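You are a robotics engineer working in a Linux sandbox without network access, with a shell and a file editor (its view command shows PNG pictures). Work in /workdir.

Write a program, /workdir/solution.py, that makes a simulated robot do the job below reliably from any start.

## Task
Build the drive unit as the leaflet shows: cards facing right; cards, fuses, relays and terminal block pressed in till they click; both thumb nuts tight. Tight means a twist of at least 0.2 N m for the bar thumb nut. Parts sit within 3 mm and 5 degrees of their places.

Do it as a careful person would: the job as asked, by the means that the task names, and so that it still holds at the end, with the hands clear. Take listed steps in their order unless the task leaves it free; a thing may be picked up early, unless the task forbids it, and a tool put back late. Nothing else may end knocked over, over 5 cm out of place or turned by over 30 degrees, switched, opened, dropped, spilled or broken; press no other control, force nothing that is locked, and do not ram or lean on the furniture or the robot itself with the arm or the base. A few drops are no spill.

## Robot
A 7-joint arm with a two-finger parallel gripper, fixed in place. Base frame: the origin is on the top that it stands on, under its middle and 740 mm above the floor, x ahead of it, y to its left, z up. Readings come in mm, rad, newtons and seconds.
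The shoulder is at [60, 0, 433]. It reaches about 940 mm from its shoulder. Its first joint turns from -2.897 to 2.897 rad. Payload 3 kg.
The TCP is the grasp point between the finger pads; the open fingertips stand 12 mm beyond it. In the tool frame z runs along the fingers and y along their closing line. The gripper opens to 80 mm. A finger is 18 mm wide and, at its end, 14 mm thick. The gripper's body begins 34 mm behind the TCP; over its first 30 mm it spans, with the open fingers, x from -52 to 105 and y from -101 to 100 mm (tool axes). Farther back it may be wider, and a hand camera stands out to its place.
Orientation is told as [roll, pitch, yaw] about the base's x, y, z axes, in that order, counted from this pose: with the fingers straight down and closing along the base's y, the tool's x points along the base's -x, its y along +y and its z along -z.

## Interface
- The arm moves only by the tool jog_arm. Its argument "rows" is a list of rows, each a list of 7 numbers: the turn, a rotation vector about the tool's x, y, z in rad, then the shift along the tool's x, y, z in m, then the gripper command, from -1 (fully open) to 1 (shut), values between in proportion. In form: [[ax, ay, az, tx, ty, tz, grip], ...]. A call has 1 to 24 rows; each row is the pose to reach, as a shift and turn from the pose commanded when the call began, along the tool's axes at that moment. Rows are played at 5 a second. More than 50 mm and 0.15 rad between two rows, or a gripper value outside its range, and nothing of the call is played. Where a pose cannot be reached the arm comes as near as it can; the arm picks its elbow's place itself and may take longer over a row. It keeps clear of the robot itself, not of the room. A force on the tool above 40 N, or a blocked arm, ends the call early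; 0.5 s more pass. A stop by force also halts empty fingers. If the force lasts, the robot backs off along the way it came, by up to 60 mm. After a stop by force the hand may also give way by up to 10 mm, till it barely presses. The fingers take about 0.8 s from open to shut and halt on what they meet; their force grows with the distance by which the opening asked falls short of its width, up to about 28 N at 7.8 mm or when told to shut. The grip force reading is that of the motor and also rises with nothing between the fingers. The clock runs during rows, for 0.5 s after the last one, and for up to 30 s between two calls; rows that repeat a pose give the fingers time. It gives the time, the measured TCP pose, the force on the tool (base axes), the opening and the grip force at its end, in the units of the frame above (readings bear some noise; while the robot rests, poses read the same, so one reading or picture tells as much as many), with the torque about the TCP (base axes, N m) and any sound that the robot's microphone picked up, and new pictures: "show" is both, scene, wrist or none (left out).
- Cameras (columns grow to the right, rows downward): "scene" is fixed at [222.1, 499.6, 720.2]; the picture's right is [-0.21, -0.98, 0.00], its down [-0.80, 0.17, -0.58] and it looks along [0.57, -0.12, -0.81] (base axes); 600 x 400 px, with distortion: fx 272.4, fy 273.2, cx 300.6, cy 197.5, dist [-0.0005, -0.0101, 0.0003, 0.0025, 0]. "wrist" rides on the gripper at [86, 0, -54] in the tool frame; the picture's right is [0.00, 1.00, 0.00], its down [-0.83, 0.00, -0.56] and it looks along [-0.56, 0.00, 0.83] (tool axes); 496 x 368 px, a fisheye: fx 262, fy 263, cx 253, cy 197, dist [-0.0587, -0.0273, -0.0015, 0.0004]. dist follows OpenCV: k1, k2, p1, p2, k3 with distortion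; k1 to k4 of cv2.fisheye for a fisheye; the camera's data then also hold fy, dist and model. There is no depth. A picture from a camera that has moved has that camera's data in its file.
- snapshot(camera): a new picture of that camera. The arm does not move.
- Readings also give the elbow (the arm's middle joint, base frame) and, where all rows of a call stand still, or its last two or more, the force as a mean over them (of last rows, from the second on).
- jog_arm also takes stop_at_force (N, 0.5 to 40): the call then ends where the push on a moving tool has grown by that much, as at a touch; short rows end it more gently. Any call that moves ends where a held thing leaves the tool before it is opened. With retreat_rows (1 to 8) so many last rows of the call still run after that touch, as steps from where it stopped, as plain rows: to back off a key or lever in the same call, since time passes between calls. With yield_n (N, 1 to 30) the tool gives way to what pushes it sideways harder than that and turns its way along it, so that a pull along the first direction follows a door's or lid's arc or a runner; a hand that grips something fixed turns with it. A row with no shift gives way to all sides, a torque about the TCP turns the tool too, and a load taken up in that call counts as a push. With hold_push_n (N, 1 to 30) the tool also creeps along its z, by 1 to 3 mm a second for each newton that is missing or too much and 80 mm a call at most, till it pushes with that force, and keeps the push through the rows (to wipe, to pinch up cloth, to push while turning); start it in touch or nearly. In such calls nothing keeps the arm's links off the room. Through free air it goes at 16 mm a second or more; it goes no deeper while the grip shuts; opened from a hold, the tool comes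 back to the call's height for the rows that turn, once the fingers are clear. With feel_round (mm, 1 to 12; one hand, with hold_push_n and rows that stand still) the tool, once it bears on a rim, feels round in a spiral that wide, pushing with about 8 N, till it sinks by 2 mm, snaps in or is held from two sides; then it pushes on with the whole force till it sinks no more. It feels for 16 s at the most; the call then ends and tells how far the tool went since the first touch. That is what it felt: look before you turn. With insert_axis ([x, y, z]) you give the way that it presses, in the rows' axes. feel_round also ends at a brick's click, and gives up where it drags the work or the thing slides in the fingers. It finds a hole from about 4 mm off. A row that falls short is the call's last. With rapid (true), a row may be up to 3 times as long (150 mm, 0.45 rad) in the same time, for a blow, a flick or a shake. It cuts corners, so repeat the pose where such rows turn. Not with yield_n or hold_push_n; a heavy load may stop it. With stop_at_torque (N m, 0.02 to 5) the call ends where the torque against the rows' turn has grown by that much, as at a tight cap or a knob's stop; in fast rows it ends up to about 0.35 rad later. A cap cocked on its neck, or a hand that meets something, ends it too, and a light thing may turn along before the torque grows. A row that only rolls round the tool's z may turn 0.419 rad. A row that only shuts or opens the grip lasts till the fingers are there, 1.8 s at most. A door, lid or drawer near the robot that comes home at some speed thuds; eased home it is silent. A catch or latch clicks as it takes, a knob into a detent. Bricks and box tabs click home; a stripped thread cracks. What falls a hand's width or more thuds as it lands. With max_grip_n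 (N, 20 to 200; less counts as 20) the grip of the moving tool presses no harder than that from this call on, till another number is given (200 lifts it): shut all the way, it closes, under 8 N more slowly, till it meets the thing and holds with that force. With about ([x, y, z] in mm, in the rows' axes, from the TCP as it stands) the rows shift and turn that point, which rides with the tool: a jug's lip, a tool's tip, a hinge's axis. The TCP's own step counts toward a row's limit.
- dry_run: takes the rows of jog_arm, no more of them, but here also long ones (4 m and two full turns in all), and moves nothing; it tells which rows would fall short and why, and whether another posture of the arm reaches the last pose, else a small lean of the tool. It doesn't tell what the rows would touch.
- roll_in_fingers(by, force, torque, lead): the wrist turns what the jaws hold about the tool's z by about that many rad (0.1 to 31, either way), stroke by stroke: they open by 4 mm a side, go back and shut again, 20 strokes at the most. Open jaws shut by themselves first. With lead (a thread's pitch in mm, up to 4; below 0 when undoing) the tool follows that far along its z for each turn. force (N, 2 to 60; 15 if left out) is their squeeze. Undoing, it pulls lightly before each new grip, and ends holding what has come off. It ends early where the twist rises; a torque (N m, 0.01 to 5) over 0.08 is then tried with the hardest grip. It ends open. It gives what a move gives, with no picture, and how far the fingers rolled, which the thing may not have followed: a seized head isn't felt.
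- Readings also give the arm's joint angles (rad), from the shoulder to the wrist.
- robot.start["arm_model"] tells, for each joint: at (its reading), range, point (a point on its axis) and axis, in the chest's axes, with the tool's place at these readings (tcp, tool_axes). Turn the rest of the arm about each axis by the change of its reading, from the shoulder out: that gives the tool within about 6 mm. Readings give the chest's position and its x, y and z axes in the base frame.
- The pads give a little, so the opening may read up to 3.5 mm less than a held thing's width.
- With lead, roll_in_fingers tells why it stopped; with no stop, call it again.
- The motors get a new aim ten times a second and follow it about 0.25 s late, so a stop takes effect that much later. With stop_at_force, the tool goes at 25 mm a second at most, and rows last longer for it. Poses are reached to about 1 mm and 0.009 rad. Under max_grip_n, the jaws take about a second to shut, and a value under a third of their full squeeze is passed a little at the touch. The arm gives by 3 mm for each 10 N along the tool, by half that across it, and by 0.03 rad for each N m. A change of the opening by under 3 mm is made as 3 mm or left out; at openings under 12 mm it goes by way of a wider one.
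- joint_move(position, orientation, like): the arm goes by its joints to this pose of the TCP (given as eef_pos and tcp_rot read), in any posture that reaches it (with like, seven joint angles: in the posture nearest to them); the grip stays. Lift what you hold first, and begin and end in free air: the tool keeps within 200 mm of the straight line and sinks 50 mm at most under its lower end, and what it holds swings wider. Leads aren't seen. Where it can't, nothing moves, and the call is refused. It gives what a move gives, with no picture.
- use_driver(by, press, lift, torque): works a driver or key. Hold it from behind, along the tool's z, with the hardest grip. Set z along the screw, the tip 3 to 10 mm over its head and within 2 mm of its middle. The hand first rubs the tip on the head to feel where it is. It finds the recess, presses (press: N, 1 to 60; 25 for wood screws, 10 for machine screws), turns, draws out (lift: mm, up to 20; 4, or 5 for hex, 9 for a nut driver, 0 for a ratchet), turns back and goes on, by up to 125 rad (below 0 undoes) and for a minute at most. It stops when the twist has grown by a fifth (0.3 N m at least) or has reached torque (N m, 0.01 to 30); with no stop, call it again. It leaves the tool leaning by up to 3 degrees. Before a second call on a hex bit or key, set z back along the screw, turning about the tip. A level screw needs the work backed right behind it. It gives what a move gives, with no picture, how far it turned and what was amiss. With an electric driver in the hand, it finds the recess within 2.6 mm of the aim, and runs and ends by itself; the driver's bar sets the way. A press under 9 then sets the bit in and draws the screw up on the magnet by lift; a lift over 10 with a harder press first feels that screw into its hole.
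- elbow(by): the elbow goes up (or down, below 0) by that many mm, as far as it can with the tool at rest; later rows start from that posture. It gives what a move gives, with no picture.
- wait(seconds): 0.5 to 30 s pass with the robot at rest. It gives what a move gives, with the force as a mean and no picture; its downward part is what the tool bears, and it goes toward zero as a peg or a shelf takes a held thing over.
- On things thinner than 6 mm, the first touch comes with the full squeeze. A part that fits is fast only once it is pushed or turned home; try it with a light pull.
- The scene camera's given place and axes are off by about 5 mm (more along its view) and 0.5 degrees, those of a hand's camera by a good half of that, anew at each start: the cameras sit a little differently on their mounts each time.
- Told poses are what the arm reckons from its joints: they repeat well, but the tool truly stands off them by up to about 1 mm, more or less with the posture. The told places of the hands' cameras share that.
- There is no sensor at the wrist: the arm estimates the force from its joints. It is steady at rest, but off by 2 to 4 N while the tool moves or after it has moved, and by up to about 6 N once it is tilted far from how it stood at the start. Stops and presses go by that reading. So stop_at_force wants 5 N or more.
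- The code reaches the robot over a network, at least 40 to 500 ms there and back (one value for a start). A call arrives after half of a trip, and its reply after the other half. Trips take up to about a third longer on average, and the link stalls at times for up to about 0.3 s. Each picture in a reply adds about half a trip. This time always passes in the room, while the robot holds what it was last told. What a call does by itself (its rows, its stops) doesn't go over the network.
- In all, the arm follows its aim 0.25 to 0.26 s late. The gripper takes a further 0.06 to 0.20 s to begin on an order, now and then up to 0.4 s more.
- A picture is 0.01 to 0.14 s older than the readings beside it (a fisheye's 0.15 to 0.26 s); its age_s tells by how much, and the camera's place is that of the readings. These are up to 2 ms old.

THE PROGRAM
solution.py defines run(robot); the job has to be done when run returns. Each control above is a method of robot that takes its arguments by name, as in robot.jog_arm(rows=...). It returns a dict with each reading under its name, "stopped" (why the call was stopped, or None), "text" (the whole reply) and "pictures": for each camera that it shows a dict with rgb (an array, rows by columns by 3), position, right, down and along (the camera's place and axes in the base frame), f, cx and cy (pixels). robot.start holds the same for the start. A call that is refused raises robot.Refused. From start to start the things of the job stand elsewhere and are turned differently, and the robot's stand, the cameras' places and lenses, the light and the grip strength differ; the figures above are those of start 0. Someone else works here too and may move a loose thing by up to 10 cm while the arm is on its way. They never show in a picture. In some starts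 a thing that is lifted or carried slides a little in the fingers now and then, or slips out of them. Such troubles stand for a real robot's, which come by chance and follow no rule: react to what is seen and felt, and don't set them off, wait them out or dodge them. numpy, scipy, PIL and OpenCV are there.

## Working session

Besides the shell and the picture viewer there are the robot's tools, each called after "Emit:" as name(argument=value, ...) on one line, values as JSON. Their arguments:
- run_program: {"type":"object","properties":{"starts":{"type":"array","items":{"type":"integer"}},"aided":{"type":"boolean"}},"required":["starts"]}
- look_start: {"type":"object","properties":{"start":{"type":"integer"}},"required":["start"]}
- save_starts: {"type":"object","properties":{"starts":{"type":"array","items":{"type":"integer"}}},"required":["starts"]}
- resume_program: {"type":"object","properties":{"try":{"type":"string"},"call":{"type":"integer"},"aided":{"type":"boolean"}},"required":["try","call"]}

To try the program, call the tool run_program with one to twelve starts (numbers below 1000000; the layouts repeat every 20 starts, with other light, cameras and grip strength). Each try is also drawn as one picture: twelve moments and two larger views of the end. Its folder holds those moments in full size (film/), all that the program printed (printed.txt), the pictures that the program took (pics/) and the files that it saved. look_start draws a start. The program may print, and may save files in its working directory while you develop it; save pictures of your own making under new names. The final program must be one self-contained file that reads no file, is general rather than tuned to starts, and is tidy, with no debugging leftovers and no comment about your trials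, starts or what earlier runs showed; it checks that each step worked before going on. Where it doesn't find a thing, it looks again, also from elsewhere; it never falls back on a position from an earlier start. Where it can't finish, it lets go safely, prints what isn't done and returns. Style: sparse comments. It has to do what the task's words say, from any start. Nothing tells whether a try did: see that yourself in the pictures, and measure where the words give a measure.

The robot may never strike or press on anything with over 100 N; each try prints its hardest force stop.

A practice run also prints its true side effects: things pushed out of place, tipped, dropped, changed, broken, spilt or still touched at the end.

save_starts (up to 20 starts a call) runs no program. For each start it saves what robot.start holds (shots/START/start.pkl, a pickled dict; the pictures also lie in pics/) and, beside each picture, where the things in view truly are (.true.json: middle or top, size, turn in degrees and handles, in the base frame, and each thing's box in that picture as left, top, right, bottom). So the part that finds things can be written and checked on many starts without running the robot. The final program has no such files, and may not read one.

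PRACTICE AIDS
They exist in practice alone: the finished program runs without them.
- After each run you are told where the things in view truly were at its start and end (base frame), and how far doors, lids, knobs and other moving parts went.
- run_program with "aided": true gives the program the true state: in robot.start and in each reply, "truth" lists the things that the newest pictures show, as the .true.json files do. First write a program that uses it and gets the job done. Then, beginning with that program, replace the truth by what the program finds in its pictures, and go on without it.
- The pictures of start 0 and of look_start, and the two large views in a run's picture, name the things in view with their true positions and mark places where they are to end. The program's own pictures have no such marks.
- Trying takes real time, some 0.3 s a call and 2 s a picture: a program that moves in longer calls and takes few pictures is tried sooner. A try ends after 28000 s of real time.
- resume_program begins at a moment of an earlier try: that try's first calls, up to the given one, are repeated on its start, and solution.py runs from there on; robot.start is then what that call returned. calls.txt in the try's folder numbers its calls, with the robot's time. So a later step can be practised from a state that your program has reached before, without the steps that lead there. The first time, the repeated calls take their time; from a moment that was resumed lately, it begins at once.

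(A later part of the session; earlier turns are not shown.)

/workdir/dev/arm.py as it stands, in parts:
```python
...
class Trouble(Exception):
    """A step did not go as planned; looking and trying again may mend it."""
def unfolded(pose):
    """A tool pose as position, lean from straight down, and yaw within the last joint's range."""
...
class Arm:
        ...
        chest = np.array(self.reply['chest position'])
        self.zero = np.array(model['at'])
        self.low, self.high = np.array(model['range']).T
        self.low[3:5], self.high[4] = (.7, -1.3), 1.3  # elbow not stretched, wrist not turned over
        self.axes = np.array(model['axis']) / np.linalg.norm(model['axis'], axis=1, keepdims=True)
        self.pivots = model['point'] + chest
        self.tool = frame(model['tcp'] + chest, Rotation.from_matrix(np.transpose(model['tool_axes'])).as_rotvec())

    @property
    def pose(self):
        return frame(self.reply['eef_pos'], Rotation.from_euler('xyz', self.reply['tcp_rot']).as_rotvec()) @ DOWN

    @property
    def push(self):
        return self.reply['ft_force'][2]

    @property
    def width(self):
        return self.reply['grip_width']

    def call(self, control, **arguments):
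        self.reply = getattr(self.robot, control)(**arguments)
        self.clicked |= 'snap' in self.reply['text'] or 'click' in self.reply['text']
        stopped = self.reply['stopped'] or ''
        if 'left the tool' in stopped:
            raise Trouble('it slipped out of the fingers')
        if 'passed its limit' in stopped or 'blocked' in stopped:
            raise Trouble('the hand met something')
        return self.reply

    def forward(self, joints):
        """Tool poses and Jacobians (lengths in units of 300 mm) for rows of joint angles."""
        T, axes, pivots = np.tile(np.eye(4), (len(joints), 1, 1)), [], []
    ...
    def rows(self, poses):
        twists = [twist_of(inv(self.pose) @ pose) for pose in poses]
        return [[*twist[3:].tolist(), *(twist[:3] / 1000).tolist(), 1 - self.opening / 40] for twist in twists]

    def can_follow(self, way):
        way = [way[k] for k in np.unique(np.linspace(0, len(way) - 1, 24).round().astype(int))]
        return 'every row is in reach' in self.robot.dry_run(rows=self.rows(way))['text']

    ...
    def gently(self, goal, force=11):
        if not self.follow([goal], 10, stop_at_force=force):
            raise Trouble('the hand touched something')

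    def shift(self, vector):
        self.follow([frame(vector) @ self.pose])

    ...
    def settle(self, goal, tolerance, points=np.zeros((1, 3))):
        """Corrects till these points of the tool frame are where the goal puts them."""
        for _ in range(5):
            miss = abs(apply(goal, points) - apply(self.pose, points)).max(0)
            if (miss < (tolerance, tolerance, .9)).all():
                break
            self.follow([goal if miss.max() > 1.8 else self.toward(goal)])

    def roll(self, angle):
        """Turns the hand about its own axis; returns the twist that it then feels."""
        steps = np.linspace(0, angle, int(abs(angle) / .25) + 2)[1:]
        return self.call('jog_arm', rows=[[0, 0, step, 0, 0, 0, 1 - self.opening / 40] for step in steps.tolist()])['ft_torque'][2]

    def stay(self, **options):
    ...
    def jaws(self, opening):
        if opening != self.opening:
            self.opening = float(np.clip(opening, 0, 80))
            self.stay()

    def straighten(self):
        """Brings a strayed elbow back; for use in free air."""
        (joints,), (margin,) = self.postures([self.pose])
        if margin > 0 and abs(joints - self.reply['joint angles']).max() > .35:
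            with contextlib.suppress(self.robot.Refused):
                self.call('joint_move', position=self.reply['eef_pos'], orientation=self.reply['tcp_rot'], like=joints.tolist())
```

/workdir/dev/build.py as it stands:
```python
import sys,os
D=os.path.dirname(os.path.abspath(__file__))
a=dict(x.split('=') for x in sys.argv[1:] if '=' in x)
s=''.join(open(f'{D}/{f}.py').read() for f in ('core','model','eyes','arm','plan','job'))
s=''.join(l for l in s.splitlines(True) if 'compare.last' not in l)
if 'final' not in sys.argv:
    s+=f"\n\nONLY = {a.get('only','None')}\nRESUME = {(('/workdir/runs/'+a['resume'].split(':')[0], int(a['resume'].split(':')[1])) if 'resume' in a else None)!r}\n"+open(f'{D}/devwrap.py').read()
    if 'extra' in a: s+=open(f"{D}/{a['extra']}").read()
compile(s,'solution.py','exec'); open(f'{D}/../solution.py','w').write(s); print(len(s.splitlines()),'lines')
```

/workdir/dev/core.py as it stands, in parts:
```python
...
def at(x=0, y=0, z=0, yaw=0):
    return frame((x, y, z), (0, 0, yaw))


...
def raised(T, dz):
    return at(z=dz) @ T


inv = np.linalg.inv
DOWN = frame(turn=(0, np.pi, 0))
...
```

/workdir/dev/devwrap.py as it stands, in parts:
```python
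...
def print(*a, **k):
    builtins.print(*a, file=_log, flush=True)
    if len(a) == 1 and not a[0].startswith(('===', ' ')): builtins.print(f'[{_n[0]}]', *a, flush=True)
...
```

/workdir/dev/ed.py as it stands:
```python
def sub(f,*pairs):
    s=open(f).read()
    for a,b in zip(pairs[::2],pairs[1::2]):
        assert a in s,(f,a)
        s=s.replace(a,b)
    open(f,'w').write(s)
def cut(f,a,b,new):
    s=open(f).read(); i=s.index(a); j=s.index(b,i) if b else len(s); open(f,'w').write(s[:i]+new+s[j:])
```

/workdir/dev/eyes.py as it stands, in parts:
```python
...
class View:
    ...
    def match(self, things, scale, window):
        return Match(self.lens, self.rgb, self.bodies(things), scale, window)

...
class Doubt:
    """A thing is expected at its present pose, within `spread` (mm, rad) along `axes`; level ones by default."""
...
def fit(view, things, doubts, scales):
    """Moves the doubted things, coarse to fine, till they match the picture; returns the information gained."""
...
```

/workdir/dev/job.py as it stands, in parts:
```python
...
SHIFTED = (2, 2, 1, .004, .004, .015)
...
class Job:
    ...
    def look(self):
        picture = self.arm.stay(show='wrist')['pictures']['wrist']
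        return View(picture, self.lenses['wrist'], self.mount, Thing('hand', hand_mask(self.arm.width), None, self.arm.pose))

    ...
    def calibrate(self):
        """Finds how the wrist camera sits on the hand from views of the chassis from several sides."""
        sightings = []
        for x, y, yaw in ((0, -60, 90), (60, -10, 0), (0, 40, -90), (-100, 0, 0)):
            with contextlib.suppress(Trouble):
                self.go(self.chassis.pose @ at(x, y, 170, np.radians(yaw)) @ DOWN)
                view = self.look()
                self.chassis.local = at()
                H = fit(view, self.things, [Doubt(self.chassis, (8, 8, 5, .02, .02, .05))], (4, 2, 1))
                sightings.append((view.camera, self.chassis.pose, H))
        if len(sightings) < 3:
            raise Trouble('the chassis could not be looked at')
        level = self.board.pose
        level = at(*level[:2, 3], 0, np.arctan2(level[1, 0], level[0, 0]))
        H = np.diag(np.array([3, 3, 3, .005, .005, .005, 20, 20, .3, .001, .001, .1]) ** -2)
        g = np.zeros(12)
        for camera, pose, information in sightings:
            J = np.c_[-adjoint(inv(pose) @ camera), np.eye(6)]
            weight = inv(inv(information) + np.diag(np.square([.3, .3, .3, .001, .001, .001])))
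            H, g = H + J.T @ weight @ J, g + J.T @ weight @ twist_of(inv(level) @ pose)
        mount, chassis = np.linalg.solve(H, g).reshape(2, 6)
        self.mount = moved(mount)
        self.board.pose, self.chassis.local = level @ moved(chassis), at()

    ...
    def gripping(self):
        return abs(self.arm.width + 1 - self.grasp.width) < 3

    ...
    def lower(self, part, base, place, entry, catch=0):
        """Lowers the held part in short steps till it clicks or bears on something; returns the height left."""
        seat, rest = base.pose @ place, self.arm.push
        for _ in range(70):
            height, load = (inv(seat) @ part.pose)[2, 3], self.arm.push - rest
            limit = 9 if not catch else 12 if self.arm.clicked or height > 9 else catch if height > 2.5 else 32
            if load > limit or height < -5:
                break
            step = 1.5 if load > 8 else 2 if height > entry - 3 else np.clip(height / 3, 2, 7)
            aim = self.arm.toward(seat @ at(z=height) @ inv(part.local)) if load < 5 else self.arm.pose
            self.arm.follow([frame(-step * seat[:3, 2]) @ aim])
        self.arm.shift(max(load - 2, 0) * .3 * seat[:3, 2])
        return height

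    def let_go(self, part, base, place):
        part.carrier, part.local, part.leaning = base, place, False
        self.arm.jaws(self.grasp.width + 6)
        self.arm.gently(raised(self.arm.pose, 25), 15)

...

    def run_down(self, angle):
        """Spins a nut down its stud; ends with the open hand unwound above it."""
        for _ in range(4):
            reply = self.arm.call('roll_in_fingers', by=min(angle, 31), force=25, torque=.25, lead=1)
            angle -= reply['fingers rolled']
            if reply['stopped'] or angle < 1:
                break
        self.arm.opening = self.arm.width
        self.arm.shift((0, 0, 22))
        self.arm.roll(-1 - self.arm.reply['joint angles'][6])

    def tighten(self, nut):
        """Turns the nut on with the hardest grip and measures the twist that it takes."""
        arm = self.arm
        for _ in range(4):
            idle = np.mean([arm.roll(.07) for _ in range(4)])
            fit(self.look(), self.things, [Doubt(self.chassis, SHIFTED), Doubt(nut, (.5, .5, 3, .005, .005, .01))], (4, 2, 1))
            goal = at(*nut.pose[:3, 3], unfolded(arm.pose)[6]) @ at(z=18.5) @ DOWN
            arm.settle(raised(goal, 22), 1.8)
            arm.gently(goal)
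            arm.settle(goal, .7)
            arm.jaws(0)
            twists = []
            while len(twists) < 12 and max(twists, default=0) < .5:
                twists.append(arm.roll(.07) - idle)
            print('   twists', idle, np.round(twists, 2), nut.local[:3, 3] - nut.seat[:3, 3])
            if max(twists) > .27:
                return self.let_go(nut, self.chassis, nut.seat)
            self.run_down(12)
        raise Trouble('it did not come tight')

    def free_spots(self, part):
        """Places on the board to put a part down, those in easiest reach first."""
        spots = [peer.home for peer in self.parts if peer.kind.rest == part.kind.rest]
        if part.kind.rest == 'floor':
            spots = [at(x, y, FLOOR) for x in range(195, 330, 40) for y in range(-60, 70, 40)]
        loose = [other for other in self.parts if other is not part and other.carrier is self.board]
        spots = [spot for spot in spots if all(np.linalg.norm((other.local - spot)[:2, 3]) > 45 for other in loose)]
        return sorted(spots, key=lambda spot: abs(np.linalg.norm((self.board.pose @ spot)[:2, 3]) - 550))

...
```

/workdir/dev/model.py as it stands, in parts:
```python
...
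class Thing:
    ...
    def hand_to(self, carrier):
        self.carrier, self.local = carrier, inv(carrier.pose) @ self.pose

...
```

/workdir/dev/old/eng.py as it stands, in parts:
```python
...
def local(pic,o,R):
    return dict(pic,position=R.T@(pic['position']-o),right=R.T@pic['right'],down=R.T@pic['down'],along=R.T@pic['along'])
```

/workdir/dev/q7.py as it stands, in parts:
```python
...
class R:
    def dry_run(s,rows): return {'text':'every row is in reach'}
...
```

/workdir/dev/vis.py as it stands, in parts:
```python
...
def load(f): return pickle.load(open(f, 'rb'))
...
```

```bash
cd /workdir/runs/019_start9; python3 -c "
import pickle,numpy as np
for n in (499,518):
    d=pickle.load(open(f'v{n:04d}.pkl','rb')); print(d['r']['text'][:900]); print()
s=pickle.load(open('start.pkl','rb')); print(np.round(s['arm_model']['range'],3))
"; cd ..; for s in 11 12; do awk '/^=== part 1 /{f=1} /^=== part 2 /{f=0} f' 019_start$s/log.txt | grep -v "^   like" | cut -c1-200 | awk '/align.go/{f=1} f' | head -42; echo; done
```

```text
time: 716.3
eef_pos: [381.4, 146.7, 134.5]
tcp_rot: [-0.011, 0.004, -0.789]
ft_force: [0.0, 0.5, 0.0]
mean force: [-0.03, 0.54, -0.06]
ft_torque: [-0.11, 0.26, -0.01]
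grip_width: 25.0
finger_force: 36.3
joint angles: [0.618, 0.251, -0.112, 2.813, 0.307, 0.094, 0.991]
elbow: [194.1, 84.0, 719.1]
joints allow a turn about the tool's z of: [1.745, -5.76]
chest position: [-0.2, 0.0, 433.0]
chest axes: [[1.0, 0.0, 0.0], [0.0, 1.0, 0.0], [0.0, 0.0, 1.0]]

time: 944.9
eef_pos: [380.6, 145.0, 119.8]
tcp_rot: [-0.002, -0.017, -2.662]
ft_force: [-0.2, -0.3, -0.6]
mean force: [-0.48, -0.36, -0.18]
ft_torque: [-0.09, -0.02, 0.06]
grip_width: 25.9
finger_force: 2.4
joint angles: [1.772, 0.721, -1.018, 2.66, 1.473, 0.607, 2.087]
elbow: [81.1, 249.9, 641.9]
joints allow a turn about the tool's z of: [0.0, -6.283]
chest position: [-0.2, 0.0, 433.0]
chest axes: [[1.0, 0.0, 0.0], [0.0, 1.0, 0.0], [0.0, 0.0, 1.0]]

[[-2.862  2.862]
 [-1.728  1.728]
 [-2.862  2.862]
 [ 0.105  3.037]
 [-2.862  2.862]
 [-0.576  3.124]
 [-3.648  2.077]]
49 90s align.go 16 seat [-0.7 -0.1 55.3  1.2  1.4  2.6] F [-0.5 -3.5 -2.3] w 8.5 q [-0.1  0.6  0.4  2.5  0.2  0.  -0.8] 
50 92s insert.align 4 seat [ 0.4 -0.3 20.   0.2 -0.6  2.4] F [-2.6 -2.3 -1. ] w 8.5 
51 92s look.look 1 seat [ 0.4 -0.3 20.2  0.2 -0.6  2.4] F [-2.6 -2.3 -1. ] w 8.5 
   fit chassis [-1.1 -0.1  0.1  5.5  4.8 -1.8] fuse [-0.9  0.4 -0.2 -0.  -2.8 -0.3] 0.2s
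   fit chassis [ 0.1 -0.1 -0.3 -3.1  1.3 -0.6] fuse [-1.1  0.3 -0.2 -0.  -8.2 -3.7] 0.5s
52 94s insert.align 1 seat [ 0.  -0.1  7.4 -1.9 -2.9 -7.9] F [ 0.8 -3.1 -0.5] w 8.5 
53 95s look.look 1 seat [-0.1  0.   7.6 -1.9 -2.9 -7.9] F [ 0.8 -3.2 -0.5] w 8.5 
   fit chassis [ 0.1  0.3  0.4  5.3 -1.   1.2] fuse [-0.5  0.4 -0.1  0.  -4.5 -1.7] 0.2s
   fit chassis [ 0.2 -0.2 -0.2 -3.3 -0.3 -1.2] fuse [ -1.2   0.6  -0.3   0.  -11.7  -0.5] 0.9s
54 97s insert.align 1 seat [-0.1 -0.1  7.3  1.2  0.7  2. ] F [ 0.1 -3.5 -0.4] w 8.5 
55 98s insert.lower 1 seat [-0.1  0.2  5.5  1.2  0.7  2. ] F [-1.6 -2.7  1.5] w 8.5 
56 99s insert.lower 1 seat [-0.2  0.1  5.2  1.1 -3.3  2. ] F [-2.3 -2.2  4. ] w 8.5 
57 100s insert.lower 1 seat [-0.5 -0.1  4.5  1.2 -1.3  2. ] F [-5.5 -2.5  8.4] w 8.5 
58 100s insert.lower 1 seat [-0.7 -0.2  4.   1.2 -1.3  3. ] F [-6.  -1.9 11.3] w 8.6 
59 101s insert.lower 1 seat [-0.3  0.2  3.3  1.1 -3.3  3. ] F [-6.6 -1.5 13.8] w 8.6 
60 102s insert.lower 1 seat [-0.3 -0.1  2.7  1.1 -3.3  5. ] F [-8.4 -0.5 16. ] w 8.6 
61 103s insert.lower 1 seat [-0.3 -0.1  2.7 -0.8 -1.2  2.7] F [-5.4 -2.4  5.3] w 8.6 
fuse: it did not go in; trying again
62 104s install.recover 1 seat [-0.3 -0.1  2.7 -0.8 -1.2  2.7] F [-5.6 -2.4  5.8] w 8.6 
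   truth []
63 106s install.recover 6 seat [ 0.5  0.6 50.7  1.2  0.7  2. ] F [-1.5 -2.9 -1.3] w 8.6 
   truth []
64 108s align.go 3 seat [-0.3  0.2 54.9  1.2  0.7  2. ] F [-0.4 -3.6 -1.9] w 8.6 q [-0.1  0.6  0.4  2.5  0.2  0.1 -0.8] 
65 110s insert.align 4 seat [-1.3  0.2 19.6 -2.8 -1.2 -4.6] F [-1.  -2.4 -1.3] w 8.6 
66 110s look.look 1 seat [-1.4  0.2 19.7 -2.8 -1.2 -4.6] F [-1.  -2.4 -1.3] w 8.6 
   fit chassis [-0.3 -0.3  0.2  1.8  0.7  0.2] fuse [   1.9   -0.1    0.5    0.  -106.5  -15.4] 0.3s
   fit chassis [ 0.2 -0.  -0.3 -4.1  0.  -0.3] fuse [   2.8   -0.    -0.2   -0.  -112.3  -21.2] 0.9s
67 113s insert.align 2 seat [-0.7 -0.4  7.8  1.   0.8 -4.8] F [ 1.1 -2.5 -1.9] w 8.6 
68 114s look.look 1 seat [-0.8 -0.3  7.7  1.   0.8 -4.8] F [ 0.2 -2.8 -1.5] w 8.6 
   fit chassis [-0.1  0.   0.3  4.1 -0.5  0.8] fuse [   1.8   -0.3    0.6    0.  -103.6  -15. ] 0.2s
   fit chassis [ 0.1 -0.1 -0.3 -4.4 -0.2 -1.1] fuse [  0.9  -0.3   1.    0.1 -66.7 -10.4] 1.1s
69 116s insert.align 1 seat [-0.7  0.2  8.3 -1.8  0.1  8. ] F [-0.6 -4.  -1.2] w 8.6 
70 117s look.look 1 seat [-0.7  0.3  8.2 -1.7  2.1  6. ] F [-0.6 -4.3 -1.3] w 8.6 
   fit chassis [-0.3  0.2  0.3  5.1  0.5  0.7] fuse [  1.4  -0.5   0.6  -0.  -84.7 -11.1] 0.2s
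   fit chassis [ 0.2 -0.1 -0.2 -2.8 -0.3 -0.4] fuse [  0.7  -0.6   0.9   0.  -63.2  -7.7] 0.7s
71 118s insert.lower 1 seat [-0.8 -0.2  6.1 -3.9  5.4  0.4] F [-1.6 -2.6 -2.6] w 8.6 
72 119s insert.lower 1 seat [-0.7 -0.5  4.6  0.9 -1.7  1.9] F [-1.6 -1.1 -0.2] w 8.6 
73 120s insert.lower 1 seat [-0.8 -0.4  3.8 -1.1 -1.7  1.7] F [-1.2 -1.2  3.1] w 8.6 
74 121s insert.lower 1 seat [-0.6 -0.2  3.2 -1.1 -3.7  1.7] F [-2.  -1.1  6.3] w 8.6 
75 122s insert.lower 1 seat [-0.7 -0.4  1.2  0.9 -3.7  1.9] F [-2.2 -2.2  6.7] w 8.6 
76 123s insert.lower 1 seat [-0.8 -0.3 -0.3  0.9 -1.7  1.9] F [-1.5 -3.4  8.7] w 8.6 heard: snap
77 123s insert.lower 1 seat [-0.8 -0.3 -0.6  0.9 -1.7  1.9] F [-2.3 -2.7 12. ] w 8.6 

48 85s align.go 16 seat [-0.4  0.8 55.9  1.1  1.4 -5. ] F [ 0.9 -0.5 -0.2] w 8.7 q [-0.1  0.6  0.3  2.4  0.3  0.1 -0.9] 
49 88s insert.align 4 seat [ 0.2 -0.2 18.9  1.2  1.3  4. ] F [ 0.5 -0.5  0.3] w 8.7 
50 88s look.look 1 seat [ 0.2  0.1 18.9  1.2  1.3  4. ] F [ 0.4 -0.6  0.3] w 8.7 
   fit chassis [-1.  -0.2  0.   5.9  3.2 -1.2] fuse [ 0.3 -0.4  0.   0.  -2.  -0. ] 0.3s
   fit chassis [ 0.2 -0.  -0.3 -3.3  0.5 -0.2] fuse [ 0.5 -0.8 -0.   0.  -8.8  4.9] 0.6s
51 90s insert.align 1 seat [-0.3  0.   8.  -7.1  2.1  3.3] F [-0.4 -1.3 -0.1] w 8.7 
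52 91s look.look 1 seat [-0.3  0.1  8.2 -7.1  2.1  3.3] F [-0.6 -1.3 -0.2] w 8.7 
   fit chassis [-0.1  0.5  0.3  4.8  0.4  1. ] fuse [ 0.1 -0.5 -0.  -0.  -7.2 -0.2] 0.2s
   fit chassis [ 0.2 -0.1 -0.1 -3.3 -1.2 -0.7] fuse [ -0.2  -0.4  -0.1  -0.  -16.8   0. ] 0.5s
53 92s insert.align 1 seat [ 0.  -0.3  7.9 -8.7 -5.1 -1.9] F [ 0.  -1.   0.2] w 8.7 
54 93s insert.lower 1 seat [ 0.  -0.1  5.8  4.3 -0.5 -2.8] F [0.6 0.2 0.7] w 8.7 
55 94s insert.lower 1 seat [ 0.  -0.5  5.4  3.2 -4.4 -3. ] F [-1.3  1.3  4.4] w 8.7 
56 95s insert.lower 1 seat [-0.4 -0.3  4.5 -4.7 -3.2 -0.2] F [-4.3  1.9  8.5] w 8.7 
57 96s insert.lower 1 seat [-0.4 -0.4  4.  -4.7 -3.2 -0.2] F [-3.7  2.1 10.6] w 8.7 
58 96s insert.lower 1 seat [-0.4 -0.3  3.8 -6.7 -5.2  1.5] F [-5.4  1.1 13.3] w 8.7 
59 97s insert.lower 1 seat [-0.4 -0.3  2.8 -6.7 -5.2  2.5] F [-6.6  1.9 16.8] w 8.7 
60 98s insert.lower 1 seat [-0.4 -0.1  2.8 -6.6 -3.2  1.5] F [-3.4 -1.6  4.3] w 8.7 
fuse: it did not go in; trying again
61 99s install.recover 1 seat [-0.4 -0.1  2.8 -6.6 -2.2  1.5] F [-3.4 -1.3  4.3] w 8.7 
   truth []
62 101s install.recover 6 seat [-0.3  0.1 51.9 -4.6 -0.2 -2.2] F [-1.3 -1.3 -0.9] w 8.7 
   truth []
63 102s align.go 3 seat [-0.2 -0.2 54.2  3.2 -4.4 -3. ] F [ 1.8 -0.  -0.6] w 8.7 q [-0.1  0.6  0.3  2.4  0.3  0.1 -0.9] 
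64 104s insert.align 4 seat [-1.3 -0.4 19.7 -1.6 -0.3  3.3] F [ 1.3 -1.5  2. ] w 8.7 
65 105s look.look 1 seat [-1.3 -0.3 19.8  0.3 -0.3  3.6] F [ 1.3 -1.5  2. ] w 8.7 
   fit chassis [-0.1 -0.3  0.2  1.5 -1.1  0.2] fuse [-0.3  0.3 -0.4 -0.  21.4  3.3] 0.3s
   fit chassis [ 0.1 -0.  -0.4 -3.4  0.9 -0.2] fuse [-0.8 -0.  -0.6 -0.  58.7 11.4] 0.7s
66 107s insert.align 1 seat [-0.3  0.7  8.4 -1.6  0.7  2.6] F [ 0.5 -0.8  0.3] w 8.7 
67 108s look.look 1 seat [-0.5  0.6  7.6 -1.6  0.7  2.6] F [-1.4 -0.3  0.9] w 8.7 
   fit chassis [-0.1  0.5  0.7  6.9 -0.3  1.6] fuse [-0.3  0.1 -1.1 -0.  10.4  2. ] 0.2s
   fit chassis [ 0.2 -0.2 -0.3 -4.5 -0.6 -1.2] fuse [-0.2  0.1 -1.3 -0.  23.7  6.3] 0.9s
68 110s insert.align 1 seat [-1.7  0.2  7.7 -0.8  3.6 -3.4] F [-0.2 -1.5 -0.6] w 8.7 
69 111s insert.align 1 seat [-1.4  0.   7.9 -0.8  1.6 -3.4] F [-0.2 -1.2 -0.7] w 8.7 
70 112s insert.lower 1 seat [-0.4 -0.1  5.7 -0.8  1.6 -3.4] F [-1.4 -1.4  0.9] w 8.7 
71 112s insert.lower 1 seat [-0.9 -0.3  4.7 -0.8  1.6 -3.4] F [-0.6 -0.6  1.2] w 8.7 
72 113s insert.lower 1 seat [-1.  -0.3  3.1 -0.8  1.6 -3.4] F [-0.8  0.   3.3] w 8.7 
73 114s insert.lower 1 seat [-0.6  0.   1.6 -0.8  3.6  9.6] F [-1.1  1.   6.5] w 8.7 
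74 115s insert.lower 1 seat [-0.5 -0.1  1.2 -2.8  1.6 10.2] F [-1.2  1.1  8.6] w 8.7 
75 115s insert.lower 1 seat [-0.5 -0.1  1.1 -2.8  0.6 10.2] F [-2.7  2.2 12.7] w 8.7 
76 116s insert.lower 1 seat [-1.   0.1 -1.3 -2.8  0.6 10.2] F [-2.3  0.4 13.2] w 8.7 
77 117s insert.lower 1 seat [-1.   0.1 -1.3 -0.8  3.6  9.6] F [-4.6  1.9 16.7] w 8.7 
78 118s insert.lower 1 seat [-0.7 -0.  -2.  -2.7  5.6  8.2] F [-5.1  1.7 20.2] w 8.7 
```

```bash
cd /workdir/runs; awk '/^=== part 4 /{f=1} /^=== part 5 /{f=0} f' 019_start17/log.txt | cut -c1-190 | head -75
```

```text
=== part 4 terminal block call 128 real 241s cpu 26s
129 191s fetch.choose_grasp 1 tcp [ -0.3 -20.  190.3] F [ 0.9  0.1 -1.2] w 24.1 
130 dry every row is in reach 0.1s
   grasp (array([-0.,  0.,  0.]), array([-0.,  0., 24.]), 14)
131 194s pick.go 12 tcp [215.   17.9  91.4] F [-0.6  0.6 -1.1] w 24.1 q [ 0.8  0.9 -0.2  1.6  0.3  0.7 -0.3] 
132 195s look.look 1 tcp [215.1  17.9  91.7] F [-0.6  0.6 -1.1] w 24.1 
   fit terminal block [  0.1  -0.1   0.    0.1  -0.  -19.6] 0.0s
   fit terminal block [ 0.3 -0.3 -0.   0.8  0.5 -1.1] kit board [ 0.2  0.8 -0.6 -1.3 -2.7 -3.6] chassis [ 0.1 -0.8  0.7  0.2  2.3  0.2] 0.7s
   like terminal block [68]
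133 198s fetch.pick 4 tcp [215.8  17.2  54.1] F [ 0.1 -1.4 -0.4] w 24.1 
134 199s look.look 1 tcp [215.7  17.1  53.8] F [ 0.1 -1.3 -0.5] w 24.1 
   fit terminal block [-0.8  0.3 -0.   0.   0.1 -4.8] 0.0s
   fit terminal block [ 0.1 -0.  -0.   0.1  0.7  5.9] kit board [-0.1  0.4  0.2  0.2  1.3 -0.5] chassis [-0.2 -0.3  1.4  0.1 14.1  2.6] 1.5s
   like terminal block [73]
135 201s fetch.pick 3 tcp [215.   18.1  33.2] F [0.8 0.6 1.2] w 24.1 
136 202s fetch.pick 1 tcp [215.   17.9  33.1] F [1.  0.5 1.2] w 13.1 
137 204s fetch.pick 3 seat [105.3  74.   10.9  -0.4 -14.3   1.7] F [ 1.4  0.3 -1. ] w 13.1 
138 206s align.go 9 seat [-0.6  0.6 59.8 -2.4  3.6 -2.4] F [1.3 0.3 0.1] w 13.1 q [ 0.7  0.7 -0.2  1.9  0.3  0.5 -0.5] 
139 208s insert.align 4 seat [ 0.6 -0.2 23.2 -2.4  1.6 -2.4] F [1.3 0.1 0.4] w 13.1 
140 209s look.look 1 seat [ 0.5 -0.2 22.7 -2.4  1.6 -2.4] F [ 1.2  0.2 -0.1] w 13.1 
   fit chassis [  0.3   0.   -1.9  -1.5 -14.8   0.1] terminal block [-0.1 -0.4  0.3  0.7 11.2  2.5] 0.3s
   like terminal block [24 37 51 33 24 25 15 10 12 12 12 12 14]
   fit chassis [ 0.2  0.1 -0.1 -1.2 -2.5 -0.6] terminal block [-0.4 -0.2  0.4  5.3 23.2  0.2] 0.4s
141 211s insert.align 1 seat [-0.3  0.1 12.   0.7  2.2  0.2] F [-0.5 -0.1  0.1] w 13.1 
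142 211s look.look 1 seat [-0.2  0.3 12.1  0.7  2.2  0.2] F [-0.6  0.4  0.7] w 13.1 
   fit chassis [-0.  -0.2 -0.  -0.6  1.9  1. ] terminal block [-0.2 -0.9  0.2  0.2  9.3  0.9] 0.1s
   like terminal block [22 34 49 35 30 33 21 17 19 20 16 15 15]
   fit chassis [ 0.1  0.1  0.   0.5 -0.8 -0.7] terminal block [-0.5 -0.8  0.3  2.  23.   1.1] 0.2s
143 213s insert.lower 1 seat [ 0.2 -0.5 10.3 -2.5  0.8  0.9] F [-0.2  1.2 -0.1] w 13.1 
144 213s insert.lower 1 seat [ 0.1 -0.6  7.7 -2.5 -1.2  0.9] F [-0.5  1.2 -0.2] w 13.1 
145 214s insert.lower 1 seat [ 0.1  0.2  6.5 -2.5  0.8  2.9] F [ 0.   0.7 -0.2] w 13.1 
146 215s insert.lower 1 seat [ 0.   0.   6.3 -0.5 -3.2  2.9] F [-2.7  1.6  4.7] w 13.1 
147 216s insert.lower 1 seat [-0.  -0.   6.2  0.5 -4.2  3. ] F [-5.   2.2  9.2] w 13.1 
148 216s insert.lower 1 seat [-0.1 -0.1  6.1  0.5 -4.2  3. ] F [-6.4  2.6 11.8] w 13.1 
149 217s insert.lower 1 seat [ 0.  -0.1  6.1  0.5 -8.2  3. ] F [-8.6  3.4 16.4] w 13.1 
150 218s insert.lower 1 seat [ 0.  -0.1  2.4 -2.5  0.8  0.9] F [ 0.3  0.1 -0.7] w 13.1 
terminal block: it did not go in; trying again
151 219s install.recover 1 seat [-0.1 -0.2  2.9 -2.5  0.8  0.9] F [ 0.2  0.2 -0.7] w 13.1 
   truth []
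152 221s install.recover 6 seat [ 0.4  0.1 53.6 -2.5 -1.2  2.9] F [ 1.1  0.1 -1.3] w 13.1 
   truth []
153 223s align.go 3 seat [-1.5 -0.6 58.4  2.5 -1.2 -4. ] F [ 0.1  0.3 -1.6] w 13.1 q [ 0.7  0.7 -0.2  2.   0.3  0.4 -0.6] 
154 225s insert.align 4 seat [-1.1  0.7 23.1  2.5 -1.2 -4. ] F [-0.1 -0.1 -0.5] w 13.1 
155 225s look.look 1 seat [-1.1  0.6 23.4  2.5 -1.2 -4. ] F [-0.  -0.1 -0.5] w 13.1 
   fit chassis [-0.2 -0.3 -0.  -0.4  0.3  0.3] terminal block [ 0.3 -0.2 -0.2 -2.4  7.  -0.6] 0.4s
   like terminal block [26 37 54 36 23 22 17 15 15 16 16 18 22]
   fit chassis [ 0.1  0.1  0.1  0.3 -0.6 -0.4] terminal block [ 0.6 -0.2 -0.4 -6.1  3.4 -1. ] 0.6s
156 227s insert.align 1 seat [-0.7 -0.1 11.9 -3.5  2.5  3.2] F [-0.3  0.1 -0.7] w 13.1 
157 228s look.look 1 seat [-0.7  0.2 12.  -3.5  2.5  3.2] F [-0.4  0.2 -0.8] w 13.1 
   fit chassis [ 0.1  0.1  0.1  1.3  2.3 -0.4] terminal block [-0.6 -0.1  0.1  0.5 14.  -3.6] 0.1s
   like terminal block [20 35 50 37 33 34 27 24 22 22 17 14 13]
   fit chassis [ 0.1  0.2  0.1  1.8 -0.7 -1.4] terminal block [-1.2  0.   0.4  0.9 13.9 -1.1] 0.5s
158 229s insert.align 1 seat [-2.  -1.1 12.4  0.3  2.4  5.9] F [ 0.2  0.4 -0.6] w 13.1 
159 230s insert.align 1 seat [-1.7  0.3 12.4  2.3  2.4  5.9] F [ 0.3 -0.1  0. ] w 13.1 
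160 231s insert.align 1 seat [-0.9  0.3 12.4  1.3  4.4  5.9] F [ 0.2 -0.9 -0.3] w 13.1 
161 232s look.look 1 seat [-0.8  0.3 12.5  1.3  2.4  4.9] F [ 0.1 -0.8 -0.3] w 13.1 
   fit chassis [-0.3 -0.2 -0.3 -3.4 -0.3  3.2] terminal block [-0.7  0.  -0.1 -0.1 15.4 -1.4] 0.2s
   like terminal block [24 42 54 38 32 35 27 24 24 23 19 16 16]
   fit chassis [ 0.1  0.1 -0.   0.8 -1.5 -1.2] terminal block [-1.   0.1  0.2  0.7 12.7 -1.4] 0.4s
162 233s insert.lower 1 seat [-1.6 -0.1  9.7  4.8  3.  -5.5] F [ 0.7  0.4 -0. ] w 13.1 
163 234s insert.lower 1 seat [-0.6 -0.2  7.7  4.8  5.  -5.5] F [ 0.7  0.1 -0.4] w 13.1 
164 235s insert.lower 1 seat [-0.9 -0.4  6.  -0.2  3.  -0.7] F [ 1.3  0.2 -0.3] w 13.1 
165 236s insert.lower 1 seat [-1.1 -0.   3.2 -2.2  3.  -0.7] F [-0.3 -0.7 -1. ] w 13.1 
166 236s insert.lower 1 seat [-1.  -0.2  2.  -2.2  3.  -0.7] F [ 0.7 -0.3  2. ] w 13.1 
167 237s insert.lower 1 seat [-0.8 -0.3  1.7 -1.2 -4.  -0.7] F [-0.4  0.3  4.5] w 13.1 
168 238s insert.lower 1 seat [-0.6 -0.3  1.4 -2.2 -4.  -0.8] F [-2.3 -0.6  9.6] w 13.1 
169 239s insert.lower 1 seat [-0.5 -0.3  1.4 -1.2 -4.  -0.7] F [-3.5  1.3 11.8] w 13.1 
170 240s insert.lower 1 seat [-0.6 -0.3  1.3 -2.2 -4.  -0.8] F [-4.6  0.2 13.9] w 13.1 
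171 240s insert.lower 1 seat [-0.7 -0.1  0.4 -0.2  2.  -0.7] F [-5.1  2.9 16.4] w 13.1 heard: snap
172 241s insert.lower 1 seat [-0.7 -0.   0.4 -2.2  2.  -0.7] F [-3.   1.8  8.6] w 13.1 
173 243s insert.let_go 1 tcp [109.9 -55.3  42.7] F [ 1.1 -0.4  0.2] w 20.2 
174 244s insert.let_go 3 tcp [109.5 -54.9  64.6] F [ 1.3 -0.1 -0.7] w 20.2 
175 247s withdraw.go 10 tcp [ -0.  -20.9 190. ] F [-0.5 -0.9 -0.4] w 20.2 q [ 0.7  0.3 -0.3  2.4  0.2  0.4 -0.5] 
```

```bash
cd /workdir/runs; awk '/^=== part 2 /{f=1} /^=== part 3 /{f=0} f' 019_start11/log.txt | cut -c1-230 | sed -n 10,48p
```

```text
86 140s fetch.pick 4 tcp [195.  -46.1  59.4] F [ 0.3 -4.1  0.6] w 31.7 
87 141s look.look 1 tcp [195.  -46.1  59.6] F [ 0.3 -4.1  0.5] w 31.7 
   fit relay [-0.4  1.  -0.   0.1  0.  -2.3] 0.0s
   fit relay [ 0.   0.4 -0.1  0.9  0.8 -1.2] kit board [-0.4  0.3  0.1 -2.4 -1.3 -0.3] chassis [-0.9  0.9 -0.5  3.1  1.8 -1.6] 1.5s
   like relay [73]
88 144s fetch.pick 3 tcp [196.2 -46.9  38.9] F [ 0.2 -1.8 -1.3] w 31.7 
89 145s fetch.pick 1 tcp [196.3 -47.1  39.1] F [-0.4 -2.5 -0.9] w 21.4 
90 146s fetch.pick 3 seat [184.1   9.7   9.4   4.    1.5  -1.8] F [-1.3 -3.5 -3.7] w 21.4 
91 148s align.go 11 seat [116.8   5.5  50.8   0.   -8.4  -0.9] F [ 1.2 -2.9 -0.3] w 0.0 q [ 0.2  0.8  0.3  1.9 -0.4  0.5 -1.7] stopped in row 5: the held thing left the tool; the commanded pose is now the measured one
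relay: it slipped out of the fingers; trying again
92 148s install.recover 1 seat [116.7   5.5  50.8   0.   -8.4  -0.9] F [ 1.8 -2.5  0.2] w 0.0 
   truth [('brake relay', [642.0, 315.0, 26.0], 47.0, 0), ('drive unit chassis', [488.0, 226.0, 60.0], 45.0, 0)]
93 150s install.recover 1 tcp [128.4 -50.8 100. ] F [ 1.7 -2.5  0.2] w 7.9 
   truth [('brake relay', [642.0, 315.0, 26.0], 47.0, 0), ('drive unit chassis', [488.0, 226.0, 60.0], 45.0, 0)]
94 153s install.recover 6 tcp [128.7 -50.6 150. ] F [-0.5 -2.6 -1.3] w 7.9 
   truth [('brake relay', [642.0, 315.0, 26.0], 47.0, 0), ('drive unit chassis', [488.0, 226.0, 60.0], 45.0, 0)]
95 156s hunt.go 16 tcp [108.  -50.9 230.1] F [-0.6 -3.  -2.7] w 7.9 q [ 0.4  0.4  0.   2.  -0.   0.7 -0.3] 
96 157s look.look 1 tcp [108.  -51.  230.1] F [-0.6 -3.  -2.7] w 7.9 
   fit kit board [-0.1  0.3  0.2 -2.2  2.1 -1.5] chassis [ 1.1 -0.8 -0.1  5.4 -1.7  0.8] 0.2s
   hunt 0.0 [-103.73  -46.78   54.99   -0.85    3.02    0.  ]
97 160s hunt.go 4 tcp [106.4 -88.9 231. ] F [-0.9 -2.5 -1. ] w 7.9 q [ 0.4  0.5  0.   2.  -0.   0.7 -0.4] 
98 161s look.look 1 tcp [106.5 -88.7 231.1] F [-0.9 -2.5 -1. ] w 7.9 
   fit kit board [-0.4 -0.7  0.5  0.2  0.7  0.7] chassis [ 0.   0.4 -0.4  0.5 -0.2 -1.1] 0.2s
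   hunt 0.84019625 [172.44 -46.61   7.73   0.     0.    -3.08]
99 165s hunt.go 7 tcp [102.1 -15.2 149.8] F [ 0.  -2.  -0.7] w 7.9 q [ 0.5  0.6  0.   2.1 -0.1  0.5 -0.2] 
100 165s look.look 1 tcp [102.1 -15.5 149.9] F [ 0.  -2.  -0.7] w 7.9 
   fit kit board [ 0.7  0.2 -0.1  0.8  0.6 -0.1] chassis [-0.4 -0.2 -0.  -2.8 -4.3  1.5] 0.6s
   hunt 0.64147955 [171.66 -45.35   8.02   0.    -0.    -0.  ]
   fit relay [ 4.2 -3.3  0.   0.  -0.1 32.2] 0.2s
   colour -0.89
   fit relay [  0.4  -0.1  -0.    0.3   0.1 -17.1] 0.1s
   colour 0.4
   fit relay [ 4.2 -0.   5.9 -0.1 16.6  0.1] 0.2s
   colour -0.18
   fit relay [  0.7   0.   -0.8   0.2 -12.5   0.1] 0.1s
   colour -0.07
   fit relay [ -0.    2.   -2.2 142.3   0.1  -0. ] 0.2s
   colour -0.61
   fit relay [ -0.   -2.9   1.7 -75.4   0.1   0.2] 0.1s
```

```bash
cd /workdir/dev; cp job.py old/job_019.py; cp arm.py old/arm_019.py; python3 - <<'E'
from ed import *
sub('arm.py',
"""    def call(self, control, **arguments):
        self.reply = getattr(self.robot, control)(**arguments)
""","""    @property
    def wrist(self):
        return self.reply['joint angles'][6]

    @property
    def grip(self):
        return float(np.clip(1 - self.opening / 40, -1, 1))

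    def ask(self, control, **arguments):
        try:
            return getattr(self.robot, control)(**arguments)
        except self.robot.Refused as refusal:
            raise Trouble(f'a move was refused ({refusal})') from None

    def call(self, control, **arguments):
        self.reply = self.ask(control, **arguments)
""",
"1 - self.opening / 40] for twist","self.grip] for twist",
"self.robot.dry_run(rows=self.rows(way))","self.ask('dry_run', rows=self.rows(way))",
"""        steps = np.linspace(0, angle, int(abs(angle) / .25) + 2)[1:]
        return self.call('jog_arm', rows=[[0, 0, step, 0, 0, 0, 1 - self.opening / 40] for step in steps.tolist()])['ft_torque'][2]
""","""        steps = np.linspace(0, angle, int(abs(angle) / .3) + 2)[1:].tolist()
        return self.call('jog_arm', rows=[[0, 0, step, 0, 0, 0, self.grip] for step in steps])['ft_torque'][2]
""",
"self.opening = float(np.clip(opening, 0, 80))","self.opening = opening",
"contextlib.suppress(self.robot.Refused)","contextlib.suppress(Trouble)")
cut('job.py','    def run_down(','    def free_spots(','''    def run_down(self, angle):
        """Spins a nut down its stud in strokes that the last joint can make alone; ends open above it."""
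        arm = self.arm
        for _ in range(14):
            reply = arm.call('roll_in_fingers', by=max(min(angle, 1.7 - arm.wrist), .2), force=25, torque=.25, lead=1)
            angle -= reply['fingers rolled']
            arm.opening = arm.width
            arm.jaws(max(arm.width, 38))
            if reply['stopped'] or angle < .5:
                break
            arm.roll(-3.1 - arm.wrist)
        arm.shift((0, 0, 22))

    def tighten(self, nut):
        """Turns the nut on with the hardest grip and measures the twist that it takes."""
        arm = self.arm
        for _ in range(4):
            arm.roll(-1 - arm.wrist)
            idle = np.mean([arm.roll(.07) for _ in range(4)])
            fit(self.look(), self.things, [Doubt(self.chassis, SHIFTED), Doubt(nut, (.5, .5, 3, .005, .005, .01))], (4, 2, 1))
            goal = at(*nut.pose[:3, 3], unfolded(arm.pose)[6]) @ at(z=18.5) @ DOWN
            arm.settle(raised(goal, 22), 1.8)
            arm.gently(goal)
            arm.settle(goal, .7)
            arm.jaws(0)
            if not self.gripping():
                nut.hand_to(self.board)
                nut.lost = True
                raise Trouble('it is not on its stud')
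            twists = []
            while len(twists) < 12 and max(twists, default=0) < .5:
                twists.append(arm.roll(.07) - idle)
            print('   twists', idle, np.round(twists, 2), nut.local[:3, 3] - nut.seat[:3, 3])
            if max(twists) > .27:
                return self.let_go(nut, self.chassis, nut.seat)
            self.run_down(12)
        raise Trouble('it did not come tight')

''')
sub('job.py',"""            if load > limit or height < -5:
                break
            step =""","""            if load > limit or height < -5:
                self.arm.shift(max(load - 2, 0) * .3 * seat[:3, 2])
                came_free = (inv(seat) @ part.pose)[2, 3] < height - 1.5
                if came_free and height > 0 and not self.arm.clicked:
                    continue
                break
            step =""","""        self.arm.shift(max(load - 2, 0) * .3 * seat[:3, 2])
        return height""","        return height")
E
grep -n "like" ../runs/019_start*/log.txt | awk -F'[][]' '{n=split($2,a," "); if(n==13){b=1;for(i=1;i<=n;i++) if(a[i]+(i==3?4:0)>a[b]+(b==3?4:0)) b=i; if(b!=3) print $1,b-3}}' | cut -c1-80
```

```text
(no output)
```

```bash
cd /workdir/runs; grep -l "left the tool" */printed.txt */log.txt 2>/dev/null; for f in $(grep -l "left the tool" */printed.txt); do grep -B3 -A6 "left the tool" $f | cut -c1-260 | head -14; done; cat ../dev/x2.py
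```

```text
009_start5/printed.txt
019_start11/log.txt
    [-0.81  0.32 -0.21  2.85 -0.68  0.07 -0.32]
388 card3 at [-259.3  -56.5   80.9] F [-0.1 -0.2  0.9] w 56.2 0.1 
390 shut [-259.4  -56.6   80.9] F [ 0.  -0.3  1.1] w 39.1 39.5 mean force: [-0.13, -0.27, 0.97]
391 None [-259.4  -56.8  111.3] F [-0.3 -1.9  0.7] w 28.1 0.0 stopped in row 3: the held thing left the tool; the commanded pose is now the measured one
392 lifted [-259.1  -56.7  191.3] F [ 1.3 -1.   2.2] w 0.0 30.0 
396 jmove [-24.1  17.9 192.3] F [-0.6  0.7  0.4] w 0.0 31.1 
    [-0.36  0.22 -0.01  2.5  -0.06  0.5  -0.32] [-0.37  0.22 -0.01  2.5  -0.07  0.5  -0.31]
398 hover [-23.4  17.8 143.7] F [ 0.6 -0.8  0.6] w 0.0 30.4 
402 touch [-24.4  17.7  89.4] F [-1.2  0.2  0.4] w 0.0 30.6 
403   press [-24.6  17.7  88.5] F [-0.9  0.3  0.5] w 0.0 31.1 
--
    [-0.61  0.53  0.33  2.5   2.44 -0.33 -2.77]
429 card4 at [-207.4   58.1   81.1] F [ 1.2  0.1 -0.3] w 56.3 0.1 stops so far: 1, the hardest at 40 N
430 shut [-207.4   58.2   81.1] F [ 1.3  0.1 -0.1] w 39.1 40.1 mean force: [1.36, 0.15, -0.21]|stops so far: 1, the hardest at 40 N
def experiment(j):
    a=j.arm; a.opening=a.width
    def tell(tag):
        r=a.reply; print(tag, 'q7', r['joint angles'][6], 'yaw', round(np.degrees(r['tcp_rot'][2]),1), 'T', r['ft_torque'], 'ff', r['finger_force'], [(t['centre'], t['yaw']) for t in r['truth'] if 'nut' in t['name'] and t['centre'][2]>50], r['stopped'])
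    def roll(x, **k):
        n=int(abs(x)/.3)+1; a.call('jog_arm', rows=[[0,0,x*(i+1)/n,0,0,0,1-a.opening/40] for i in range(n)], **k)
    a.stay(); tell('start')
    roll(-3.3); tell('back')
    a.jaws(0); tell('shut')
    for k in range(3): roll(.8, stop_at_torque=.15); tell('free')
    a.jaws(34); roll(-2.4); a.jaws(0); tell('shut')
    roll(.6); tell('free')
    for k in range(16): roll(.08); tell('step')
    a.jaws(34); tell('open')
```

```bash
cd /workdir/runs; python3 - <<'E'
import re,glob,numpy as np
for f in sorted(glob.glob('01[5-9]_start*/log.txt')+glob.glob('01[5-8]_start*/printed.txt')):
    out=[];n=0;last=''
    for l in open(f):
        if re.match(r'\d+ ',l): last=l.split()[0]
        m=re.match(r'   like (.*?) \[(.*)\]',l)
        if m:
            a=np.array(m[2].split(),float)
            if len(a)==13:
                n+=1; a[2]+=4
                if a.argmax()!=2: out.append((last,m[1][:5],(a.argmax()-2)*1.5,int(a.max()),int(a[2]-4)))
    if n: print(f,n,out)
E
```

```text
018_start10/printed.txt 39 []
018_start12/printed.txt 12 [('119', 'fuse', np.float64(-1.5), 14, 7)]
018_start15/printed.txt 36 []
018_start3/printed.txt 40 []
018_start4/printed.txt 37 [('169', 'capac', np.float64(1.5), 46, 41)]
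019_start1/log.txt 38 []
019_start11/log.txt 40 []
019_start12/log.txt 38 []
019_start14/log.txt 36 []
019_start17/log.txt 42 []
019_start5/log.txt 36 []
019_start6/log.txt 41 []
019_start7/log.txt 36 []
019_start9/log.txt 32 []
```

```bash
cd /workdir/dev; python3 build.py
```

```text
1437 lines
```

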